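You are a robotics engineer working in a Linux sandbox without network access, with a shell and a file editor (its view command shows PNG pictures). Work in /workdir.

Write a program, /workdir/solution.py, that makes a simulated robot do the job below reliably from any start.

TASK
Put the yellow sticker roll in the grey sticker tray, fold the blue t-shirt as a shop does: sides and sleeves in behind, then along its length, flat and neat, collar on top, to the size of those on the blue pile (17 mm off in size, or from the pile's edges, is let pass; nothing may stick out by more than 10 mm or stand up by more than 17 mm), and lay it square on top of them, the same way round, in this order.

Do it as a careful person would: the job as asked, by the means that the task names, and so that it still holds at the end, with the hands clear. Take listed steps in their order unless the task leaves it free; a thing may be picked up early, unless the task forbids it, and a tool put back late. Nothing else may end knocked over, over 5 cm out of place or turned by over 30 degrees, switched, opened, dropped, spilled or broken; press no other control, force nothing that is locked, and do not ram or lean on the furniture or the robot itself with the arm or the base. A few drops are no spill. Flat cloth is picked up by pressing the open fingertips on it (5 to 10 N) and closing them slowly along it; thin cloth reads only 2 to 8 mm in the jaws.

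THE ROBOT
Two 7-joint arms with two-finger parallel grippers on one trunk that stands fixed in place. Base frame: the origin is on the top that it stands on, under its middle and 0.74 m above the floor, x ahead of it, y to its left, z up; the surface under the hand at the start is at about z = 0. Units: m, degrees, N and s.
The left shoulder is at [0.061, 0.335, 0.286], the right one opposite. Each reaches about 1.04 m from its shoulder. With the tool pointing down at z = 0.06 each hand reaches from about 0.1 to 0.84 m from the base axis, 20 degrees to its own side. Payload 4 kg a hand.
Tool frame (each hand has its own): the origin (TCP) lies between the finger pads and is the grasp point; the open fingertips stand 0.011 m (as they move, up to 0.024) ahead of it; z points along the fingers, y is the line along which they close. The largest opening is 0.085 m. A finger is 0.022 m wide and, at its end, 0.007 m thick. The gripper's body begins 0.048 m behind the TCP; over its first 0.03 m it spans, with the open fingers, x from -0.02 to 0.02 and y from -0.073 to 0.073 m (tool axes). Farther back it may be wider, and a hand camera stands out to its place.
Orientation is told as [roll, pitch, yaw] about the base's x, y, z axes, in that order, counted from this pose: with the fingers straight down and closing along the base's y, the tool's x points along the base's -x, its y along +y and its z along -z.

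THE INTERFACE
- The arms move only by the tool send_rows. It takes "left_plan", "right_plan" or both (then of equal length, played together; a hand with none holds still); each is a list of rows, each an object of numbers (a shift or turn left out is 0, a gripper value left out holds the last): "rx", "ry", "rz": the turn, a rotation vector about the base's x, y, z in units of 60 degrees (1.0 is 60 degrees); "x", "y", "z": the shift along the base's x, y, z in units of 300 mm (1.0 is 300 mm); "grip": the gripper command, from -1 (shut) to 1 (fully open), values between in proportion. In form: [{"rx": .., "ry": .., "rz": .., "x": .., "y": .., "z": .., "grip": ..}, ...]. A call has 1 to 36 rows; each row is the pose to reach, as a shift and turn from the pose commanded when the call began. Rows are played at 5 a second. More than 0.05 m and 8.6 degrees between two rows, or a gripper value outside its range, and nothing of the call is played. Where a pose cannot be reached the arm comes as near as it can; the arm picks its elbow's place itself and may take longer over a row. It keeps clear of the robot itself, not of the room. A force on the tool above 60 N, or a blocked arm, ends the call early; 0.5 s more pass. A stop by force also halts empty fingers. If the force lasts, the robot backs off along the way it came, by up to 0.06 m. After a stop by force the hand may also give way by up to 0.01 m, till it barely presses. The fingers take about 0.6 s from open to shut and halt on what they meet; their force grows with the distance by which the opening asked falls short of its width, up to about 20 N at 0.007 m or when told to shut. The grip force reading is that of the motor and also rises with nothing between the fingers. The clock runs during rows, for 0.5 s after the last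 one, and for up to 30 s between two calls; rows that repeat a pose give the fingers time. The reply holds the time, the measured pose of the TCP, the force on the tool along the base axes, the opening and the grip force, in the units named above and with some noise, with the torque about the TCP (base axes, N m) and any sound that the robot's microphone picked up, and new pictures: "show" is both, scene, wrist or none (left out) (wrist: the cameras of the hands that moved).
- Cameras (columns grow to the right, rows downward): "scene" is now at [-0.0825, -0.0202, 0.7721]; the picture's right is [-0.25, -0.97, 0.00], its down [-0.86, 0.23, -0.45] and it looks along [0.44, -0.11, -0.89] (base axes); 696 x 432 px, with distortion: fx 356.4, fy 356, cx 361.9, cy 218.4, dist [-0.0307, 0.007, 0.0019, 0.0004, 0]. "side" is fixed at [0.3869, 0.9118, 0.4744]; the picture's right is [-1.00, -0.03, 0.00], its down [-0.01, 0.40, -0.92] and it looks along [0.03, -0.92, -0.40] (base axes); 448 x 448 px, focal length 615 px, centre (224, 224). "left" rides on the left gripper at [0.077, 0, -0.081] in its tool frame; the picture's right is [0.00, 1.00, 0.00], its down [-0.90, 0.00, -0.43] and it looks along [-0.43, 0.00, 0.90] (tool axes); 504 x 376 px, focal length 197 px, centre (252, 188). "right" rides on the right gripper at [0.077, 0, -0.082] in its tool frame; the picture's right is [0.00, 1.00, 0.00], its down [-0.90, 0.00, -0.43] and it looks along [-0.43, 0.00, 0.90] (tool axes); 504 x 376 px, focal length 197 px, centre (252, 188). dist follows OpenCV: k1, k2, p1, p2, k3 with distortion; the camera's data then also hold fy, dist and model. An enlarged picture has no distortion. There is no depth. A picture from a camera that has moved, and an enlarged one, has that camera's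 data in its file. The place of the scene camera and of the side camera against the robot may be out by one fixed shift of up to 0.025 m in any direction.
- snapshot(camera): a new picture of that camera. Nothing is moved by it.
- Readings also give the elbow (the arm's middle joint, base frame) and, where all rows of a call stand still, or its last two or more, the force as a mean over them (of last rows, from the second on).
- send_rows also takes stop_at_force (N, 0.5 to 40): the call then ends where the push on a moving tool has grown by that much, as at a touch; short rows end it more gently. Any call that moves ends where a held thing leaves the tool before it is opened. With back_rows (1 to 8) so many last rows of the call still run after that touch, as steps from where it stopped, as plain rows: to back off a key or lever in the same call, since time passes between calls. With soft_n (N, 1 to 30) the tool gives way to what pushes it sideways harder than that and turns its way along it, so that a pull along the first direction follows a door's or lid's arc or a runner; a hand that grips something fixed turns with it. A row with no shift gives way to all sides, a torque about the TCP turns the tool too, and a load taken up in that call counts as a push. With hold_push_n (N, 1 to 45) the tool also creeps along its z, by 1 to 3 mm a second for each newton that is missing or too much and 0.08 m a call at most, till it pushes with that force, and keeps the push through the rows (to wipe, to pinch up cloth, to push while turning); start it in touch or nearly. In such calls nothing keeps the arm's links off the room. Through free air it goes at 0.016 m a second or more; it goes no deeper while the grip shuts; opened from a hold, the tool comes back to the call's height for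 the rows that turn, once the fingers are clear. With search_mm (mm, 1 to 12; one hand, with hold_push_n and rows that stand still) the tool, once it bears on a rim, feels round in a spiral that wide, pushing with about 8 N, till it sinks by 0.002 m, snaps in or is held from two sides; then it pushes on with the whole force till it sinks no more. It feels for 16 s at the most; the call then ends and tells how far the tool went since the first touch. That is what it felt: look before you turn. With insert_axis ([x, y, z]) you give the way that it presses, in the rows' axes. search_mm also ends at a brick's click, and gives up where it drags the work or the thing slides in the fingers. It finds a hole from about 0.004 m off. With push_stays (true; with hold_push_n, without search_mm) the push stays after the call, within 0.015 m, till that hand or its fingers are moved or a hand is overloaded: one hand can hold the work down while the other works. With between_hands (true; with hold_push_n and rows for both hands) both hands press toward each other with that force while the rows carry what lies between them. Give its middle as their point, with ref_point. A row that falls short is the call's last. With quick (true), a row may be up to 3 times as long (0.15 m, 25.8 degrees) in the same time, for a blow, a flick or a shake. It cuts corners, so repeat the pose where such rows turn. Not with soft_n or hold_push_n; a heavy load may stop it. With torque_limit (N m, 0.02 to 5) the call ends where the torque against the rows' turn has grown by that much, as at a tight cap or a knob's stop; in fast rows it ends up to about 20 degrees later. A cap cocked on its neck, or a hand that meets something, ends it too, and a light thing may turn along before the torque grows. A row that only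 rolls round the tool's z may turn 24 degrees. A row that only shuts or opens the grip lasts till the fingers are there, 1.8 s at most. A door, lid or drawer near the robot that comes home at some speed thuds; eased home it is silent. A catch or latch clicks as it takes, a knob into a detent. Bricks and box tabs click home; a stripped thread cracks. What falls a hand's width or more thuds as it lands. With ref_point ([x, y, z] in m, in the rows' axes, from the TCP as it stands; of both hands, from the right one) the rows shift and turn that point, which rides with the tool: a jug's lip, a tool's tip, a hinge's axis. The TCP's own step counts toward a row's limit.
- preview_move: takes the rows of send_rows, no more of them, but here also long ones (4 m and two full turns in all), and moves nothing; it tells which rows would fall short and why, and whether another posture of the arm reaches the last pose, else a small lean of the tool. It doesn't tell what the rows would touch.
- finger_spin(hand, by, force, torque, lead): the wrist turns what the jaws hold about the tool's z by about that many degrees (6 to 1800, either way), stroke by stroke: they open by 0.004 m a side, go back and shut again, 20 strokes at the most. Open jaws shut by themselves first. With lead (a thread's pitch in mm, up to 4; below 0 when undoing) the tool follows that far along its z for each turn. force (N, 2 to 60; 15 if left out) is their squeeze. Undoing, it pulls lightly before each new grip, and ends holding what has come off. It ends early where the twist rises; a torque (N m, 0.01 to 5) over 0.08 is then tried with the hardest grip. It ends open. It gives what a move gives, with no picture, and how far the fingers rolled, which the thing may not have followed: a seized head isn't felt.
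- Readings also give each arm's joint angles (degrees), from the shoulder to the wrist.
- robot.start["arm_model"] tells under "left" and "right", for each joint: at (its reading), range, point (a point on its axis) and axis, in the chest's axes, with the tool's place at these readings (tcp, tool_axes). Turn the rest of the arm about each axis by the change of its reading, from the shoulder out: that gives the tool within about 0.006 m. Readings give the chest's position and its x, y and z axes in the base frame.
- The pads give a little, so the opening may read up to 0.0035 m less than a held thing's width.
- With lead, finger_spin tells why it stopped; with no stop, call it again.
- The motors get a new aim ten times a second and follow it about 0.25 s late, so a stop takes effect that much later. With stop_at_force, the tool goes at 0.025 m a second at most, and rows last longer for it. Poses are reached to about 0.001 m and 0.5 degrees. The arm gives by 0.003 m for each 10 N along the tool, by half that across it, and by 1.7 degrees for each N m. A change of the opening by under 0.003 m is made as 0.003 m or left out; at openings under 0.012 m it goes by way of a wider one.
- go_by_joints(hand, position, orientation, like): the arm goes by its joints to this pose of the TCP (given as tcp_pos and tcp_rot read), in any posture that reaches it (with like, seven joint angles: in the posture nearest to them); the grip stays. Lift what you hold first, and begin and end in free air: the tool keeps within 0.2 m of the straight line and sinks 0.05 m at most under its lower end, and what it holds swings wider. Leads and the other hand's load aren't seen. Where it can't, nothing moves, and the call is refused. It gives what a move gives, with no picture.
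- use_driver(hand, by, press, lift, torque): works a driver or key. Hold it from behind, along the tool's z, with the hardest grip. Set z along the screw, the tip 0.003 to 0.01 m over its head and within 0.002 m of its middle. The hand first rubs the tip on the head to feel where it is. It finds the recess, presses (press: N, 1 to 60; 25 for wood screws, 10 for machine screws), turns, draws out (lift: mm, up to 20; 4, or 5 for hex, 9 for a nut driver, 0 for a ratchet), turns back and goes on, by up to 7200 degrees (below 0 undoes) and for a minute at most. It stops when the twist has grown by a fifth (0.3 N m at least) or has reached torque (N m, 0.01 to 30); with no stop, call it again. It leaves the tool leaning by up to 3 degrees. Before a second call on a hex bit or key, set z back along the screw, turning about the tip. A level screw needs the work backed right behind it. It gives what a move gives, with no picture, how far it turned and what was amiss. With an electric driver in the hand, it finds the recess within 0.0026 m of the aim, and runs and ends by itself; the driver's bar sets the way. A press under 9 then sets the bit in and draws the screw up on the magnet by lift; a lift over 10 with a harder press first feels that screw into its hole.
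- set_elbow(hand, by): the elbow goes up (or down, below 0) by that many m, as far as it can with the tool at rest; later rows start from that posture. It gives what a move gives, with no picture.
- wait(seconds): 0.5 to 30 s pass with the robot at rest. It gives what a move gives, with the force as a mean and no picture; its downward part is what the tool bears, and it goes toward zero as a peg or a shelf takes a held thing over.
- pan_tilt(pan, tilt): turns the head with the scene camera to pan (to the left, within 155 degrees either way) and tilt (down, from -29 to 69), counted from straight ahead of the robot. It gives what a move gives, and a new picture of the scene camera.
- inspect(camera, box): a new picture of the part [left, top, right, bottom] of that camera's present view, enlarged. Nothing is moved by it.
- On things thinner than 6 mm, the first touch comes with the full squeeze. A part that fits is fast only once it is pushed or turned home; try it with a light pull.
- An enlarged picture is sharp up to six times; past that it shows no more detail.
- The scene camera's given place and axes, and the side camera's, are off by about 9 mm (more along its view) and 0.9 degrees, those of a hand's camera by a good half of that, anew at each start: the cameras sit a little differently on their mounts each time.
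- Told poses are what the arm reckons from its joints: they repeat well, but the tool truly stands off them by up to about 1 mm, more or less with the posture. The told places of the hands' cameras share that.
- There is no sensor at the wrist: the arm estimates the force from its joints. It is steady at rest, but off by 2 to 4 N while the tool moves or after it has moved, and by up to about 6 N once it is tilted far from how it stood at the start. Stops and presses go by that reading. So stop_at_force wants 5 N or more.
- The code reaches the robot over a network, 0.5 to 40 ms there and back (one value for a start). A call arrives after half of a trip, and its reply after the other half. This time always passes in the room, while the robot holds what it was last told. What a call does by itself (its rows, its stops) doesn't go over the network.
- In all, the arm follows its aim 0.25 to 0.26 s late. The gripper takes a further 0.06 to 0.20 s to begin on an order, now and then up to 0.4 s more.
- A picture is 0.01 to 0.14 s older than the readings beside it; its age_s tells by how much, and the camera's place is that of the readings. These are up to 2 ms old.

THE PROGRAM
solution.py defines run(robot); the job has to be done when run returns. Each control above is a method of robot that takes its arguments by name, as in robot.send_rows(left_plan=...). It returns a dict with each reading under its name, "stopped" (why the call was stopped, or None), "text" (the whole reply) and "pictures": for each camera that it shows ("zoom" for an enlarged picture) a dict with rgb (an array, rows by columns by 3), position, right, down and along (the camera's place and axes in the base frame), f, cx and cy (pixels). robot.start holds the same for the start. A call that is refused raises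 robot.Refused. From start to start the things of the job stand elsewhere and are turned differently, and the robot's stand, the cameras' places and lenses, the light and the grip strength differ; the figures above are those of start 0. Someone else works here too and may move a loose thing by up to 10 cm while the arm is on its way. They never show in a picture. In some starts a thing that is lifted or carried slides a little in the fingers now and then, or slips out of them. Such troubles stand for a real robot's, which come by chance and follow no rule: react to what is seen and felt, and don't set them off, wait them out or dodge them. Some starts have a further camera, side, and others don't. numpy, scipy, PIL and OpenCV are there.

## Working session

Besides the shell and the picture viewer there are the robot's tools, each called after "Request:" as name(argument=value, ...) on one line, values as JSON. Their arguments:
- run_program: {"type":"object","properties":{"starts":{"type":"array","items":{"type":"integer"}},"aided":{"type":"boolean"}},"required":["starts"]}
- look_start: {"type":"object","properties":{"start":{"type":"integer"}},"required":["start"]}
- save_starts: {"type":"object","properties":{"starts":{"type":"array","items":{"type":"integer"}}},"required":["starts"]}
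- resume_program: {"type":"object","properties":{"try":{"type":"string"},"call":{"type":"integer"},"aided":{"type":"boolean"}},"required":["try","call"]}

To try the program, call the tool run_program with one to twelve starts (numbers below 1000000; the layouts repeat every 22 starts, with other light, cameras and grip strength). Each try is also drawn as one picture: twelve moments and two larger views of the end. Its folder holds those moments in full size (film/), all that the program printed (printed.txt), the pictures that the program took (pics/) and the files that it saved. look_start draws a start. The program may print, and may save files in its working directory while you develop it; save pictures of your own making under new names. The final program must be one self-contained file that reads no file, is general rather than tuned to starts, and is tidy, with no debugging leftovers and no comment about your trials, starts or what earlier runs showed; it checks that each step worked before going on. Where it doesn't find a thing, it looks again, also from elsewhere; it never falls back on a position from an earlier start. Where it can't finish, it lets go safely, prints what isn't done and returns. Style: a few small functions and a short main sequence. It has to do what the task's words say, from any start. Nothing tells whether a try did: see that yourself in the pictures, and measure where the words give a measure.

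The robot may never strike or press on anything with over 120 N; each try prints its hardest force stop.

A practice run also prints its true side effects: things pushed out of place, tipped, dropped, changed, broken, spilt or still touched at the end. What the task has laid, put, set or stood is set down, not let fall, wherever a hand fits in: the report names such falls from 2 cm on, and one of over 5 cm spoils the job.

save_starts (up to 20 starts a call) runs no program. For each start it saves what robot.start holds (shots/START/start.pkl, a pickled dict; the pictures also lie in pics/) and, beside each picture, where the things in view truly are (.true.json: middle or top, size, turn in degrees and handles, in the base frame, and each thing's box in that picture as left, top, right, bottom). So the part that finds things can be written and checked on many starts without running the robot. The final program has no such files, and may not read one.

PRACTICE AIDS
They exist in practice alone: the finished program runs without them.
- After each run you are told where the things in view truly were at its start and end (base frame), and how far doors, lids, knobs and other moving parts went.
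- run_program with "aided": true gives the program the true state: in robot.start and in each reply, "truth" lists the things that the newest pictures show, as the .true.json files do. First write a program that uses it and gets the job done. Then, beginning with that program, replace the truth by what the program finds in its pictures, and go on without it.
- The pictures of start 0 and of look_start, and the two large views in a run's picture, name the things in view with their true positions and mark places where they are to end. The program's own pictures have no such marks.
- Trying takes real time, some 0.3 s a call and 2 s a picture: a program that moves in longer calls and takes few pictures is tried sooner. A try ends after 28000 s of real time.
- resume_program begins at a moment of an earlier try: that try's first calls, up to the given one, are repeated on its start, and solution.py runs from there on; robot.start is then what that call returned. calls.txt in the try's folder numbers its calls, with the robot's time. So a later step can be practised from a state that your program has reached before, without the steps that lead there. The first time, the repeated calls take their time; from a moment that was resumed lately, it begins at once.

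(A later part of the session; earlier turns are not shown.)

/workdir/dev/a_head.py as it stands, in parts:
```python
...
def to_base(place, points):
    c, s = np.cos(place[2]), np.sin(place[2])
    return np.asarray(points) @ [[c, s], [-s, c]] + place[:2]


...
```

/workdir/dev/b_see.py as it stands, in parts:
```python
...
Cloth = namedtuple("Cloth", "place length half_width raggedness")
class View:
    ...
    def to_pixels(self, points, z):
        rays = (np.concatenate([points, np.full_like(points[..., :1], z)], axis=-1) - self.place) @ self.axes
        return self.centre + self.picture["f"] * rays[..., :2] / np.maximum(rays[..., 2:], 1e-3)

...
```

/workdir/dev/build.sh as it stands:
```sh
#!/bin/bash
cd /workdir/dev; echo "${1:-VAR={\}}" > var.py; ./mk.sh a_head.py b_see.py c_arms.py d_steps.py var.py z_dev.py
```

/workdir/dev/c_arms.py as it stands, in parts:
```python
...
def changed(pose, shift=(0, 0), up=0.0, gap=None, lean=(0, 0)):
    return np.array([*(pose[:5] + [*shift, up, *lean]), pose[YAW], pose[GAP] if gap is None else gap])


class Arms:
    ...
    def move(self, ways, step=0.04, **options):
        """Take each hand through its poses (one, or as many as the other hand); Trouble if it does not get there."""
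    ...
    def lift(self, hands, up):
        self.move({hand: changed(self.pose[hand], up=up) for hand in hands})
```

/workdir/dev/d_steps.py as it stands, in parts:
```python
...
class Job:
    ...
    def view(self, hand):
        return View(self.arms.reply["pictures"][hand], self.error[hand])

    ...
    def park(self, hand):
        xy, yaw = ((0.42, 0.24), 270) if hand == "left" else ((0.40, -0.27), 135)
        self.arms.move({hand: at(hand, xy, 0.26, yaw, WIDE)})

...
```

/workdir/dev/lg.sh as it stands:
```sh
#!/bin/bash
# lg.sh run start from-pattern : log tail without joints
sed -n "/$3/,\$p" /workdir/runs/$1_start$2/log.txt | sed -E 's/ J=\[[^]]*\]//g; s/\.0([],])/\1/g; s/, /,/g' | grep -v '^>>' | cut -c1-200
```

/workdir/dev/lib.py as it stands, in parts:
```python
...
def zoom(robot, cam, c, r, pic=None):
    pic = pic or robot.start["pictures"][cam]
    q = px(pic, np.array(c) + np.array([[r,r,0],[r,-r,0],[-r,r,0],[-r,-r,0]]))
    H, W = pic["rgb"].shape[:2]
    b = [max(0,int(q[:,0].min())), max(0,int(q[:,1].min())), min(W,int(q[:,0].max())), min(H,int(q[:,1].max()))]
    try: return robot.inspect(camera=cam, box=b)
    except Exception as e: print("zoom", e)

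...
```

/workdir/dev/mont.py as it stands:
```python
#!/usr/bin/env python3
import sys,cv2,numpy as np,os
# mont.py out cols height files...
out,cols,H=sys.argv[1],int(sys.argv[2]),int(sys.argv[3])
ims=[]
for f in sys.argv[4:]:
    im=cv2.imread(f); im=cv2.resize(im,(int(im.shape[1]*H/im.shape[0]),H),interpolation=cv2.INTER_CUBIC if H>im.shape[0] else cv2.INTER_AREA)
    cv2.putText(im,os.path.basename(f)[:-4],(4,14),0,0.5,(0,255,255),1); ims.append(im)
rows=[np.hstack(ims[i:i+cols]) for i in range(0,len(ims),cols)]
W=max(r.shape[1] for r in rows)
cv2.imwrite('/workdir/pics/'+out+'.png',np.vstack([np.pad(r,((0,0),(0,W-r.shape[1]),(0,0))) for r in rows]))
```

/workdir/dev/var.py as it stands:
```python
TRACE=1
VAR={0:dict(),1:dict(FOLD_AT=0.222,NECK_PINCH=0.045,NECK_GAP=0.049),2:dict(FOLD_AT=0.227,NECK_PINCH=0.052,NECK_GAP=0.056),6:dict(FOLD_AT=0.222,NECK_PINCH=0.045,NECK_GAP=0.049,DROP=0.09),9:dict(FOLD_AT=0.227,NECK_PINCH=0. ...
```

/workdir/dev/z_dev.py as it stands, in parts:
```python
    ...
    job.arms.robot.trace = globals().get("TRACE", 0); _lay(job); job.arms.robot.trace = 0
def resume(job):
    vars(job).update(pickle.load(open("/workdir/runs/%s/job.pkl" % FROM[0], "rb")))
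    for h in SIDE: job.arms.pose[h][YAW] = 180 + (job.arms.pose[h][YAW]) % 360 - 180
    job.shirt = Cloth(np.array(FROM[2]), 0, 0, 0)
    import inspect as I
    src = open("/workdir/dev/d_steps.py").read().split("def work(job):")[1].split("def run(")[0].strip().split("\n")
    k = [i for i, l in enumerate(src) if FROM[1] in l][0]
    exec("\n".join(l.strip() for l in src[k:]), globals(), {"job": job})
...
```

View /workdir/pics/m.png

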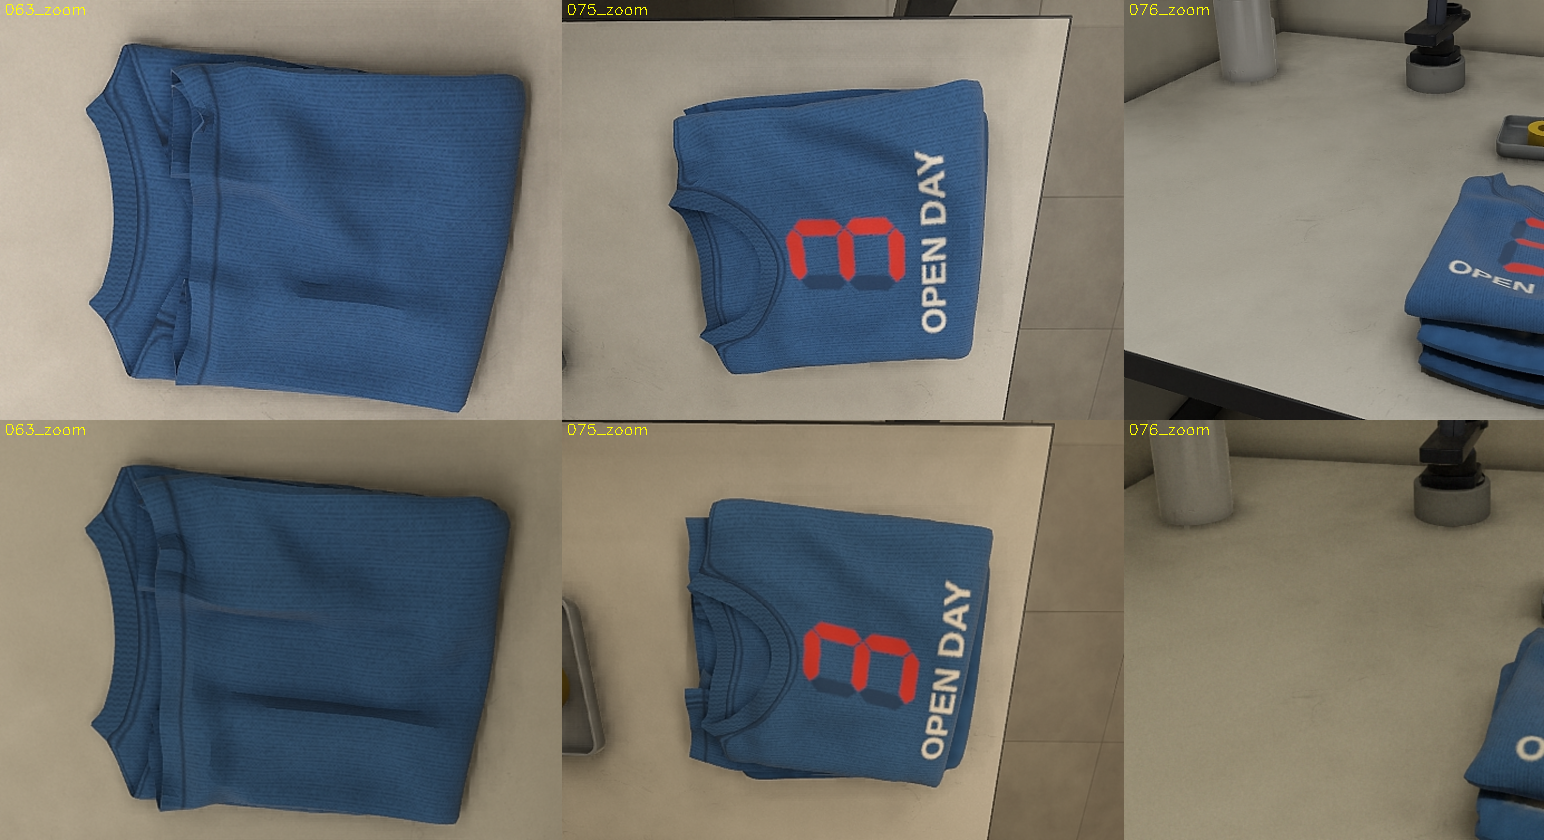

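```bash
cd /workdir && grep -n -A2 "w=0.001[0-9]\|w=0.000[58]" runs/0*/log.txt | sed -E 's/ J=\[[^]]*\]//g; s/\.0([],])/\1/g; s/, /,/g; s/runs\///; s/\/log.txt//' | cut -c1-170 | head -60
```

```text
006_start3:8:laid | t=25.6 | l p=[0.2589,-0.2155,0.0371] r=[-10,0.1,177.5] F=[1.5,-1.4,-1.2] w=0.0019 g=19.8 | r p=[0.5556,-0.1345,0.0368] r=[-15.2,0,177.2] F=[1.2,0.4,-0
006_start3-9-   J [69.3,59.1,-5.6,61.8,8.9,68.8,-74] [0.192,-0.0061,0.5018] [2.6,47.8,-16.9,93.5,-3.7,35.6,-13.6] [0.3708,-0.3209,0.57]
006_start3-10-free | t=28.1 | l p=[0.2584,-0.2218,0.0778] r=[-9.9,0.1,177.5] F=[-0.2,-2,-2.8] w=0.0179 g=0.1 | r p=[0.5548,-0.1443,0.0757] r=[-15.2,0,177.2] F=[1.1,1.7,-1
--
006_start3:20:pinch | t=41.6 | l p=[0.2723,-0.2838,0.0265] r=[0.1,0.1,179.8] F=[0.2,-2.1,0.7] w=0.0026 g=2.4 | r p=[0.5661,-0.1879,0.0263] r=[0.3,0.2,179.8] F=[0.9,-1.6,3
006_start3-21-pinch 0.0026 0.0016
006_start3-22-laid | t=44.6 | l p=[0.2741,0.0022,0.0366] r=[25,0,179.4] F=[-0.6,-1.7,1.4] w=0.0026 g=2.0 | r p=[0.5658,-0.0958,0.0366] r=[25.4,0.3,179.5] F=[0.5,0.2,-0.9]
--
006_start7:20:pinch | t=41.5 | l p=[0.2724,-0.2835,0.0265] r=[0.2,0.1,179.4] F=[0.8,-1.8,4.7] w=0.0023 g=6.3 | r p=[0.5656,-0.1965,0.0255] r=[0,0.1,179.4] F=[-0.9,-0.3,3.
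006_start7-21-pinch 0.0023 0.0005
006_start7:22:laid | t=44.3 | l p=[0.2743,0.0024,0.0366] r=[25,-0.3,179.5] F=[-0.4,-2.3,0] w=0.0023 g=6.7 | r p=[0.5667,-0.0882,0.0353] r=[25,0.2,179.4] F=[-1,-1.8,0.7] w
006_start7-23-   J [31.2,36.9,-14.4,135.2,52.8,-12.8,-94.7] [0.2777,0.2048,0.6229] [39.4,60.9,7.3,63,14.6,71.8,-42.2] [0.3479,-0.1012,0.49]
006_start7-24-free | t=45.8 | l p=[0.2743,0.0199,0.0725] r=[24.9,0,179.6] F=[-1.7,-2.5,0.8] w=0.0185 g=0.1 | r p=[0.5668,-0.0718,0.0727] r=[25,0.2,179.4] F=[0.1,-2.3,0] w
--
006_start8:6:pinch | t=21.8 | l p=[0.3053,0.0491,0.0263] r=[0.2,0.4,176.2] F=[0.4,1.2,5.5] w=0.0027 g=4.2 | r p=[0.5914,-0.0619,0.0263] r=[-0.1,0,176] F=[0.8,1.9,2.7] w=0
006_start8-7-pinch 0.0027 0.0011
006_start8:8:laid | t=24.3 | l p=[0.2863,-0.2293,0.0374] r=[-10.4,0.2,176.3] F=[0.9,-0.7,-0.3] w=0.0024 g=2.5 | r p=[0.5841,-0.159,0.0379] r=[-15,-0.1,176.1] F=[0.6,1.8,0
006_start8-9-   J [68.4,62.4,-4.2,54.2,8.3,73.2,-70.1] [0.2019,-0.015,0.481] [0.4,49.6,-15.9,88.6,-4,39.3,-11.4] [0.379,-0.333,0.5599]
006_start8-10-free | t=27.0 | l p=[0.2858,-0.2357,0.0774] r=[-9.9,0.1,176.3] F=[0.7,-1.8,-1.1] w=0.0184 g=0.0 | r p=[0.5832,-0.17,0.0756] r=[-15,-0.1,176.1] F=[-0.4,0.3,-
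--
006_start8:20:pinch | t=40.2 | l p=[0.2748,-0.2843,0.0265] r=[0.4,0.1,-179.6] F=[1.2,-3.5,3] w=0.0024 g=2.9 | r p=[0.5684,-0.1909,0.0261] r=[0,0.1,-179.8] F=[1.5,0.6,5.1]
006_start8-21-pinch 0.0024 0.0016
006_start8-22-laid | t=43.5 | l p=[0.2741,0.0017,0.0359] r=[25.2,0.4,-179.7] F=[0.5,-2.2,0.2] w=0.0024 g=3.1 | r p=[0.5673,-0.0892,0.0359] r=[24.7,-0.1,180] F=[1.5,0.2,0.
--
008_start2:22:pinch | t=49.3 | l p=[0.279,-0.2833,0.0267] r=[0.4,0.1,-179.5] F=[0.7,-0.3,4.2] w=0.0018 g=29.1 | r p=[0.5727,-0.1877,0.0259] r=[0,-0.1,-179.7] F=[1.9,-1.1,
008_start2-23-pinch 0.0018 0.0035
008_start2:24:laid | t=53.9 | l p=[0.2775,-0.0069,0.0377] r=[0.4,0,-179.4] F=[1,-0.5,1.6] w=0.0018 g=28.5 | r p=[0.572,-0.0903,0.0347] r=[25.1,0,-179.7] F=[0.8,-1.1,0.1] 
008_start2-25-   J [13.3,80.9,-90.4,113.6,81.7,86.4,-127.3] [0.4661,0.246,0.359] [38.6,61.2,6.3,62.3,15.7,72,-41.5] [0.3519,-0.104,0.488]
008_start2-26-free | t=55.2 | l p=[0.2778,-0.008,0.0783] r=[0.1,0.2,-179.9] F=[0.2,0.9,-1.2] w=0.0175 g=0.0 | r p=[0.5716,-0.0724,0.0722] r=[25,0,-179.7] F=[1.2,-1.1,0] w
--
008_start7:11:laid | t=36.3 | l p=[0.275,-0.2238,0.0381] r=[-10.1,0,173.6] F=[2.2,0.5,-0.4] w=0.0016 g=38.8 | r p=[0.5762,-0.165,0.0374] r=[-15.2,0,173.4] F=[-0.9,1.1,0.8
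008_start7-12-   J [70,60.6,-2.2,57.9,6.6,70.8,-67.4] [0.1909,-0.013,0.493] [-0.5,48.4,-16.2,91.6,-4.1,36.7,-13.4] [0.3729,-0.338,0.5659]
008_start7-13-free | t=38.7 | l p=[0.2736,-0.2304,0.0767] r=[-10.1,-0.1,173.6] F=[1.9,-1.2,0.2] w=0.0179 g=0.0 | r p=[0.5748,-0.1748,0.0759] r=[-15.2,0.1,173.3] F=[-0.8,-
--
008_start8:25:laid | t=51.8 | l p=[0.2786,-0.2337,0.0777] r=[0.2,0.4,-179.7] F=[-0.7,-1.1,-0.9] w=0.0019 g=3.7 | r p=[0.5717,-0.1665,0.0471] r=[4.8,-0.2,-179.7] F=[-0.5,0
008_start8-26-   J [42,74.3,-78,66.7,71.3,85.5,-106.7] [0.3671,0.0679,0.405] [15.4,48.6,-8.4,83.8,13.9,50.6,-29.8] [0.3649,-0.2519,0.565]
008_start8-27-  STOP None 0.0242 ['left hand out of reach,approached as far as the arm can: row 2 (row 2: the arm would meet the other arm; short by 0.005 m and 0.0 degre
--
010_start0:9:grasp | t=93.6 | l p=[0.4682,0.0325,0.0292] r=[-11.3,-3.9,-89.3] F=[0.8,1,4.8] w=0.0013 g=2.4 | r p=[0.467,-0.1046,0.0303] r=[11.2,-3.7,89.4] F=[-0.5,-1,7.8]
010_start0-10-grasp [0.0013,0.0063]
010_start0-11-hang | t=96.2 | l p=[0.3539,0.0338,0.2755] r=[0.2,-3.9,-90.1] F=[0.1,0.5,0.2] w=0.0000 g=0.1 | r p=[0.3534,-0.1058,0.2761] r=[-0.3,-3.9,90.1] F=[0.7,-0.7,-0
--
017_start22:53:37 t=96.9 l [0.569,-0.177,0.027] F=[1,-2,4] w=0.0044 r [0.283,-0.27,0.027] F=[-1,-4,12] w=0.0016
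017_start22-54-Not done: the fingers missed the cloth
017_start22-55-  TRUTH {'neck': [0.179,-0.038,0.002],'corners': [[0.183,0.044,0.004],[0.259,-0.269,0.003],[0.599,-0.196,0.003],[0.61,0.051,0.013]],'own_corners': [[0.606,
--
018_start22:76:37 t=98.5 l [0.568,-0.178,0.027] F=[-0,-2,3] w=0.0044 r [0.28,-0.269,0.027] F=[-0,-2,6] w=0.0016
018_start22-77-Not done: the fingers missed the cloth
018_start22-78-  TRUTH top 0.02 neck [179,-35,2] corners [[183,46,6],[248,-255,6],[598,-197,6],[611,49,13]] hem [[606,-15,18],[598,-197,6]]
--
018_start23:79:38 t=97.8 l [0.567,-0.091,0.048] F=[-1,-1,0] w=0.0044 r [0.274,0.007,0.059] F=[-1,-2,0] w=0.0016
018_start23-80->> let_go
018_start23-81-  TRUTH top 0.03 neck [176,-38,2] corners [[183,50,9],[183,-129,7],[608,-130,2],[607,52,12]] hem [[602,-10,18],[605,-72,18]]
--
018_start28:76:37 t=97.5 l [0.565,-0.177,0.027] F=[0,0,4] w=0.0037 r [0.278,-0.269,0.027] F=[-0,-3,6] w=0.0017
018_start28-77->> turn_over
018_start28-78-  TRUTH top 0.044 neck [177,-37,2] corners [[180,45,6],[184,-126,10],[608,-127,6],[607,53,13]] hem [[603,-12,17],[599,-103,17]]
018_start28:79:38 t=101.2 l [0.568,-0.091,0.047] F=[-0,-0,0] w=0.0031 r [0.276,0.005,0.059] F=[-0,-2,1] w=0.0017
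018_start28-80->> let_go
018_start28-81-  TRUTH top 0.027 neck [177,-37,2] corners [[180,45,6],[184,-127,8],[608,-128,4],[607,53,13]] hem [[603,-12,17],[604,-70,16]]
```

```bash
cd /workdir/dev && python3 - <<'E'
s=open('z_dev.py').read()
s=s.replace('''    job.shirt = Cloth(np.array(FROM[2]), 0, 0, 0)
''','''    if "exp" in globals(): return exp(job)
    job.shirt = Cloth(np.array(FROM[2]), 0, 0, 0)
''')
s=s.replace('''def resume(job):''','''def profile(job, back=True):
    c = to_base(job.pile, (0.1, 0)); arms = job.arms
    p = np.array([c[0], c[1] - 0.24, 0.07, 0, -72, 180, 0.0])
    arms.move({"right": [changed(p, up=0.12, gap=0.085, lean=(0, 30)), changed(p, gap=0.085), changed(p, gap=0.085)]}, show="wrist")
    v = job.view("right"); q = np.vstack([v.to_pixels(c + np.array([[1,1],[1,-1],[-1,1],[-1,-1]]) * [0.13, 0.1], z) for z in (0, 0.09)])
    arms.robot.inspect(camera="right", box=[max(0,int(q[:,0].min())), max(0,int(q[:,1].min())), min(504,int(q[:,0].max())), min(376,int(q[:,1].max()))])
    if back: arms.lift(["right"], 0.1); job.park("right")
def resume(job):''')
open('z_dev.py','w').write(s)
E
./build.sh 'FROM=("018_start24",)
def exp(job):
    arms = job.arms
    profile(job)
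    arms.robot.trace = 1
    for u, v in ((0.185, 0.0), (0.10, 0.0), (0.18, 0.065), (0.18, -0.065)):
        xy = to_base(job.pile, (u, v)); log("pat", u, v)
        arms.move({"left": [at("left", xy, z, 180, 0.04) for z in (0.11, 0.07, 0.055, 0.05, 0.05)]})
        arms.lift(["left"], 0.06)
    arms.robot.trace = 0
    job.look(left=(*(to_base(job.pile, (0.1, 0)) - (0, 0.05)), 270))
    profile(job)
    job.look(left=(*(to_base(job.pile, (0.1, 0)) - (0, 0.05)), 270))
'
```

```text
ok
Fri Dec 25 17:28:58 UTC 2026
```

Request:
resume_program(try="runs/018_start24", call=70, aided=true)

```text
start 24: the program ran to its end; ended at 183 s after 1 calls; force stops 0; side effects: none; picture: runs/019_start24/film.png
truly, at the start (base frame, m): yellow sticker roll middle [0.531, 0.292, 0.054], turned 93.0 degrees; day tray top [0.185, 0.23, 0.004], turned 97.0 degrees; blue t-shirt middle [0.363, -0.133, 0.002], its own corners (two of the hem, then the upper outer ends) [[0.591, 0.038, 0.002], [0.598, -0.295, 0.002], [0.253, -0.388, 0.003], [0.243, 0.117, 0.003]], the middle of its top edge [0.16, -0.137, 0.002], 100% lying open; folded blue t-shirt middle [0.505, 0.286, 0.031], turned 94.0 degrees; folded blue t-shirt middle [0.503, 0.292, 0.01], turned 91.0 degrees; pliers middle [0.27, 0.588, 0.068], turned 170.0 degrees
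truly, at the end (base frame, m): yellow sticker roll middle [0.187, 0.229, 0.016], turned 58.0 degrees; day tray top [0.185, 0.23, 0.004], turned 97.0 degrees; blue t-shirt middle [0.505, 0.286, 0.053], its own corners (two of the hem, then the upper outer ends) [[0.408, 0.245, 0.057], [0.406, 0.32, 0.051], [0.475, 0.236, 0.053], [0.483, 0.335, 0.054]], the middle of its top edge [0.394, 0.268, 0.046], 27% lying open; folded blue t-shirt middle [0.505, 0.286, 0.031], turned 94.0 degrees; folded blue t-shirt middle [0.503, 0.292, 0.01], turned 91.0 degrees; grey sticker tray middle [0.185, 0.23, 0.011], turned 97.0 degrees
Not done: stopped in row 14 (right hand): the arm was blocked; the commanded pose is now the measured one
```

```bash
cd /workdir && cat runs/019_start24/log.txt | cut -c1-250; ls runs/019_start24/pics runs/019_start24/film; python3 dev/mont.py m 2 432 $(ls runs/019_start24/film/* | tail -1) $(ls runs/019_start24/pics/*right.png | tail -1)
```

```text
1 t=183.3 r [0.505, 0.042, 0.08] F=[-3.0, 0.0, 1.0] w=0.0853 J=[-4, 64, -22, 102, -83, 49, 72]
  !! stopped in row 14 (right hand): the arm was blocked; the commanded pose is now the measured one
Not done: stopped in row 14 (right hand): the arm was blocked; the commanded pose is now the measured one
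  TRUTH top 0.076 neck [394,268,46] corners [[399,370,54],[412,186,41],[607,200,48],[593,384,59]] hem [[408,245,57],[406,320,51]]
  PILE [0.407, 0.281, 0.073] 0.047
end KeyError('left')
real 2
runs/019_start24/film:
00_0s.png
01_16s.png
02_33s.png
03_47s.png
04_57s.png
05_77s.png
06_90s.png
07_109s.png
08_122s.png
09_140s.png
10_167s.png
11_183s.png

runs/019_start24/pics:
096_left.json
096_left.png
097_right.json
097_right.png
```

View /workdir/pics/m.png

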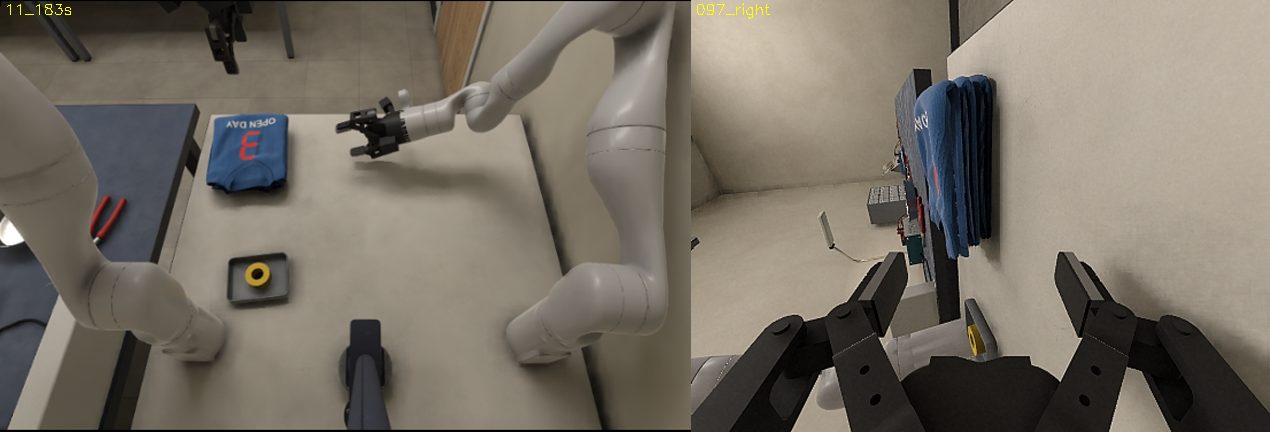

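```bash
cd /workdir/dev && sed -i 's/p = np.array(\[c\[0\], c\[1\] - 0.24, 0.07, 0, -72, 180, 0.0\])/p = np.array([c[0], c[1] - 0.15, 0.055, 0, -68, 180, 0.0])/; s/changed(p, gap=0.085), changed(p, gap=0.085)\]/changed(p, gap=0.03), changed(p, gap=0.03)]/' z_dev.py && ./build.sh "$(cat var.py)"
```

```text
ok
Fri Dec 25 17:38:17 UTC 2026
```

Request:
resume_program(try="runs/018_start24", call=70, aided=true)

```text
start 24: the program ran to its end; ended at 184 s after 1 calls; force stops 0; side effects: none; picture: runs/020_start24/film.png
truly, at the start (base frame, m): yellow sticker roll middle [0.531, 0.292, 0.054], turned 93.0 degrees; day tray top [0.185, 0.23, 0.004], turned 97.0 degrees; blue t-shirt middle [0.363, -0.133, 0.002], its own corners (two of the hem, then the upper outer ends) [[0.591, 0.038, 0.002], [0.598, -0.295, 0.002], [0.253, -0.388, 0.003], [0.243, 0.117, 0.003]], the middle of its top edge [0.16, -0.137, 0.002], 100% lying open; folded blue t-shirt middle [0.505, 0.286, 0.031], turned 94.0 degrees; folded blue t-shirt middle [0.503, 0.292, 0.01], turned 91.0 degrees; pliers middle [0.27, 0.588, 0.068], turned 170.0 degrees
truly, at the end (base frame, m): yellow sticker roll middle [0.187, 0.229, 0.016], turned 58.0 degrees; day tray top [0.185, 0.23, 0.004], turned 97.0 degrees; blue t-shirt middle [0.505, 0.286, 0.053], its own corners (two of the hem, then the upper outer ends) [[0.408, 0.245, 0.057], [0.406, 0.32, 0.051], [0.475, 0.236, 0.053], [0.483, 0.335, 0.054]], the middle of its top edge [0.394, 0.268, 0.046], 27% lying open; folded blue t-shirt middle [0.505, 0.286, 0.031], turned 94.0 degrees; folded blue t-shirt middle [0.503, 0.292, 0.01], turned 91.0 degrees; grey sticker tray middle [0.185, 0.23, 0.011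], turned 97.0 degrees
Not done: stopped in row 16 (right hand): the arm was blocked (upper arm on something outside); the commanded pose is now the measured one
```

```bash
cd /workdir && dev/lg.sh 020 24 '^1 t' | cut -c1-130; python3 - <<'E'
import cv2,glob,numpy as np
fs=sorted(glob.glob('runs/020_start24/pics/*zoom.png'))[:2]
ims=[cv2.rotate(cv2.imread(f),cv2.ROTATE_90_CLOCKWISE) for f in fs]
ims=[cv2.resize(i,(1100,int(i.shape[0]*1100/i.shape[1]))) for i in ims]
cv2.imwrite('pics/m.png',np.vstack(ims))
E
```

```text
1 t=183.5 r [0.501,0.125,0.068] F=[-2,2,1] w=0.0300
  !! stopped in row 16 (right hand): the arm was blocked (upper arm on something outside); the commanded pose is now the measured 
Not done: stopped in row 16 (right hand): the arm was blocked (upper arm on something outside); the commanded pose is now the meas
  TRUTH top 0.076 neck [394,268,46] corners [[399,370,54],[412,186,41],[607,200,48],[593,384,59]] hem [[408,245,57],[406,320,51]]
  PILE [0.407,0.281,0.073] 0.047
end KeyError('left')
real 3Traceback (most recent call last):
  File "<stdin>", line 5, in <module>
    return _nx.concatenate(arrs, 0, dtype=dtype, casting=casting)
           ~~~~~~~~~~~~~~~^^^^^^^^^^^^^^^^^^^^^^^^^^^^^^^^^^^^^^^
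ValueError: need at least one array to concatenate
```

View /workdir/pics/m.png

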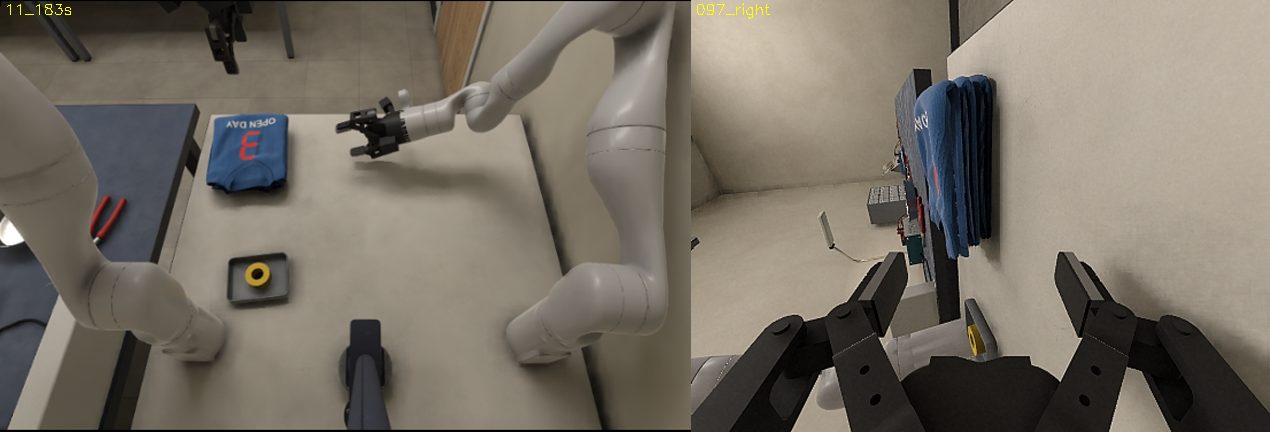

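```bash
cd /workdir/dev && sed -i 's/p = np.array(\[c\[0\], c\[1\] - 0.15, 0.055, 0, -68, 180, 0.0\])/p = np.array([c[0], c[1] - 0.16, 0.10, 0, -55, 90, 0.0])/; s/changed(p, gap=0.03), changed(p, gap=0.03)\]/changed(p, gap=0.085), changed(p, gap=0.085)]/' z_dev.py && ./build.sh "$(cat var.py)"
```

```text
ok
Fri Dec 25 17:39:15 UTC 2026
```

Request:
resume_program(try="runs/018_start24", call=70, aided=true)

```text
start 24: the program ran to its end; ended at 214 s after 19 calls; force stops 0; side effects: none; picture: runs/021_start24/film.png
truly, at the start (base frame, m): yellow sticker roll middle [0.531, 0.292, 0.054], turned 93.0 degrees; day tray top [0.185, 0.23, 0.004], turned 97.0 degrees; blue t-shirt middle [0.363, -0.133, 0.002], its own corners (two of the hem, then the upper outer ends) [[0.591, 0.038, 0.002], [0.598, -0.295, 0.002], [0.253, -0.388, 0.003], [0.243, 0.117, 0.003]], the middle of its top edge [0.16, -0.137, 0.002], 100% lying open; folded blue t-shirt middle [0.505, 0.286, 0.031], turned 94.0 degrees; folded blue t-shirt middle [0.503, 0.292, 0.01], turned 91.0 degrees; pliers middle [0.27, 0.588, 0.068], turned 170.0 degrees
truly, at the end (base frame, m): yellow sticker roll middle [0.187, 0.229, 0.016], turned 58.0 degrees; day tray top [0.185, 0.23, 0.004], turned 97.0 degrees; blue t-shirt middle [0.505, 0.286, 0.052], its own corners (two of the hem, then the upper outer ends) [[0.408, 0.245, 0.057], [0.406, 0.32, 0.051], [0.475, 0.236, 0.053], [0.482, 0.335, 0.055]], the middle of its top edge [0.394, 0.268, 0.046], 28% lying open; folded blue t-shirt middle [0.505, 0.286, 0.031], turned 94.0 degrees; folded blue t-shirt middle [0.503, 0.292, 0.01], turned 91.0 degrees
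```

```bash
cd /workdir && dev/lg.sh 021 24 '^1 t' | cut -c1-130; python3 - <<'E'
import cv2,glob,numpy as np
fs=sorted(glob.glob('runs/021_start24/pics/*zoom.png'))[:2]
ims=[cv2.rotate(cv2.imread(f),cv2.ROTATE_180) for f in fs]
ims=[cv2.resize(i,(1000,int(i.shape[0]*1000/i.shape[1]))) for i in ims]
cv2.imwrite('pics/m.png',np.vstack(ims))
E
```

```text
1 t=183.0 r [0.508,0.121,0.106] F=[-3,1,3] w=0.0853
  TRUTH top 0.076 neck [394,268,46] corners [[399,370,54],[412,186,41],[607,200,48],[593,384,59]] hem [[408,245,57],[406,320,51]]
3 t=184.4 r [0.507,0.121,0.206] F=[-2,-0,0] w=0.0853
  TRUTH top 0.076 neck [394,268,46] corners [[399,370,54],[412,186,41],[607,200,48],[593,384,59]] hem [[408,245,57],[406,320,51]]
4 t=187.1 r [0.4,-0.271,0.27] F=[-1,-1,-0] w=0.0853
pat 0.185 0.0
  TRUTH top 0.073 neck [394,268,46] corners [[399,370,54],[412,186,42],[608,201,49],[595,381,60]] hem [[409,245,57],[406,320,51]]
5 t=191.0 l [0.592,0.295,0.072] F=[0,-0,3] w=0.0404
  TRUTH top 0.073 neck [394,268,46] corners [[399,370,54],[412,186,41],[608,201,48],[594,383,59]] hem [[408,245,57],[406,320,51]]
6 t=192.0 l [0.591,0.296,0.133] F=[0,-1,-0] w=0.0404
pat 0.1 0.0
  TRUTH top 0.073 neck [394,268,47] corners [[399,370,54],[412,186,42],[608,201,48],[594,383,60]] hem [[409,246,57],[406,319,51]]
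7 t=193.9 l [0.507,0.289,0.074] F=[0,0,5] w=0.0408
  TRUTH top 0.073 neck [394,268,46] corners [[399,370,54],[412,186,41],[608,201,48],[594,383,59]] hem [[408,245,57],[406,320,51]]
8 t=194.8 l [0.507,0.289,0.132] F=[-0,-0,0] w=0.0404
pat 0.18 0.065
  TRUTH top 0.073 neck [394,268,46] corners [[399,370,54],[412,186,41],[608,201,48],[597,378,55]] hem [[408,245,57],[406,320,51]]
9 t=196.8 l [0.582,0.36,0.073] F=[1,1,2] w=0.0404
  TRUTH top 0.073 neck [394,268,46] corners [[394,365,58],[412,186,41],[608,201,48],[596,382,52]] hem [[408,245,57],[406,320,51]]
10 t=197.7 l [0.581,0.36,0.132] F=[0,-0,0] w=0.0404
pat 0.18 -0.065
  TRUTH top 0.069 neck [394,267,47] corners [[399,370,54],[412,186,41],[610,201,43],[596,382,52]] hem [[409,245,57],[406,320,51]]
11 t=199.8 l [0.591,0.229,0.074] F=[0,-1,3] w=0.0408
  TRUTH top 0.071 neck [394,268,46] corners [[394,365,58],[412,186,41],[608,201,48],[596,382,52]] hem [[408,245,57],[406,320,51]]
12 t=200.8 l [0.591,0.23,0.132] F=[-1,0,0] w=0.0404
13 t=204.0 l [0.506,0.239,0.329] F=[-1,1,-1] w=0.0853
14 t=207.9 r [0.507,0.121,0.106] F=[-2,0,1] w=0.0853
16 t=209.1 r [0.507,0.12,0.206] F=[-1,1,0] w=0.0853
17 t=212.6 r [0.401,-0.269,0.27] F=[-1,0,-0] w=0.0853
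18 t=213.5 l [0.507,0.239,0.33] F=[-1,1,-0] w=0.0853
  TRUTH top 0.071 neck [394,268,46] corners [[394,365,58],[412,186,41],[608,201,48],[596,382,52]] hem [[408,245,57],[406,320,51]]
  PILE [0.407,0.281,0.073] 0.047
real 72
```

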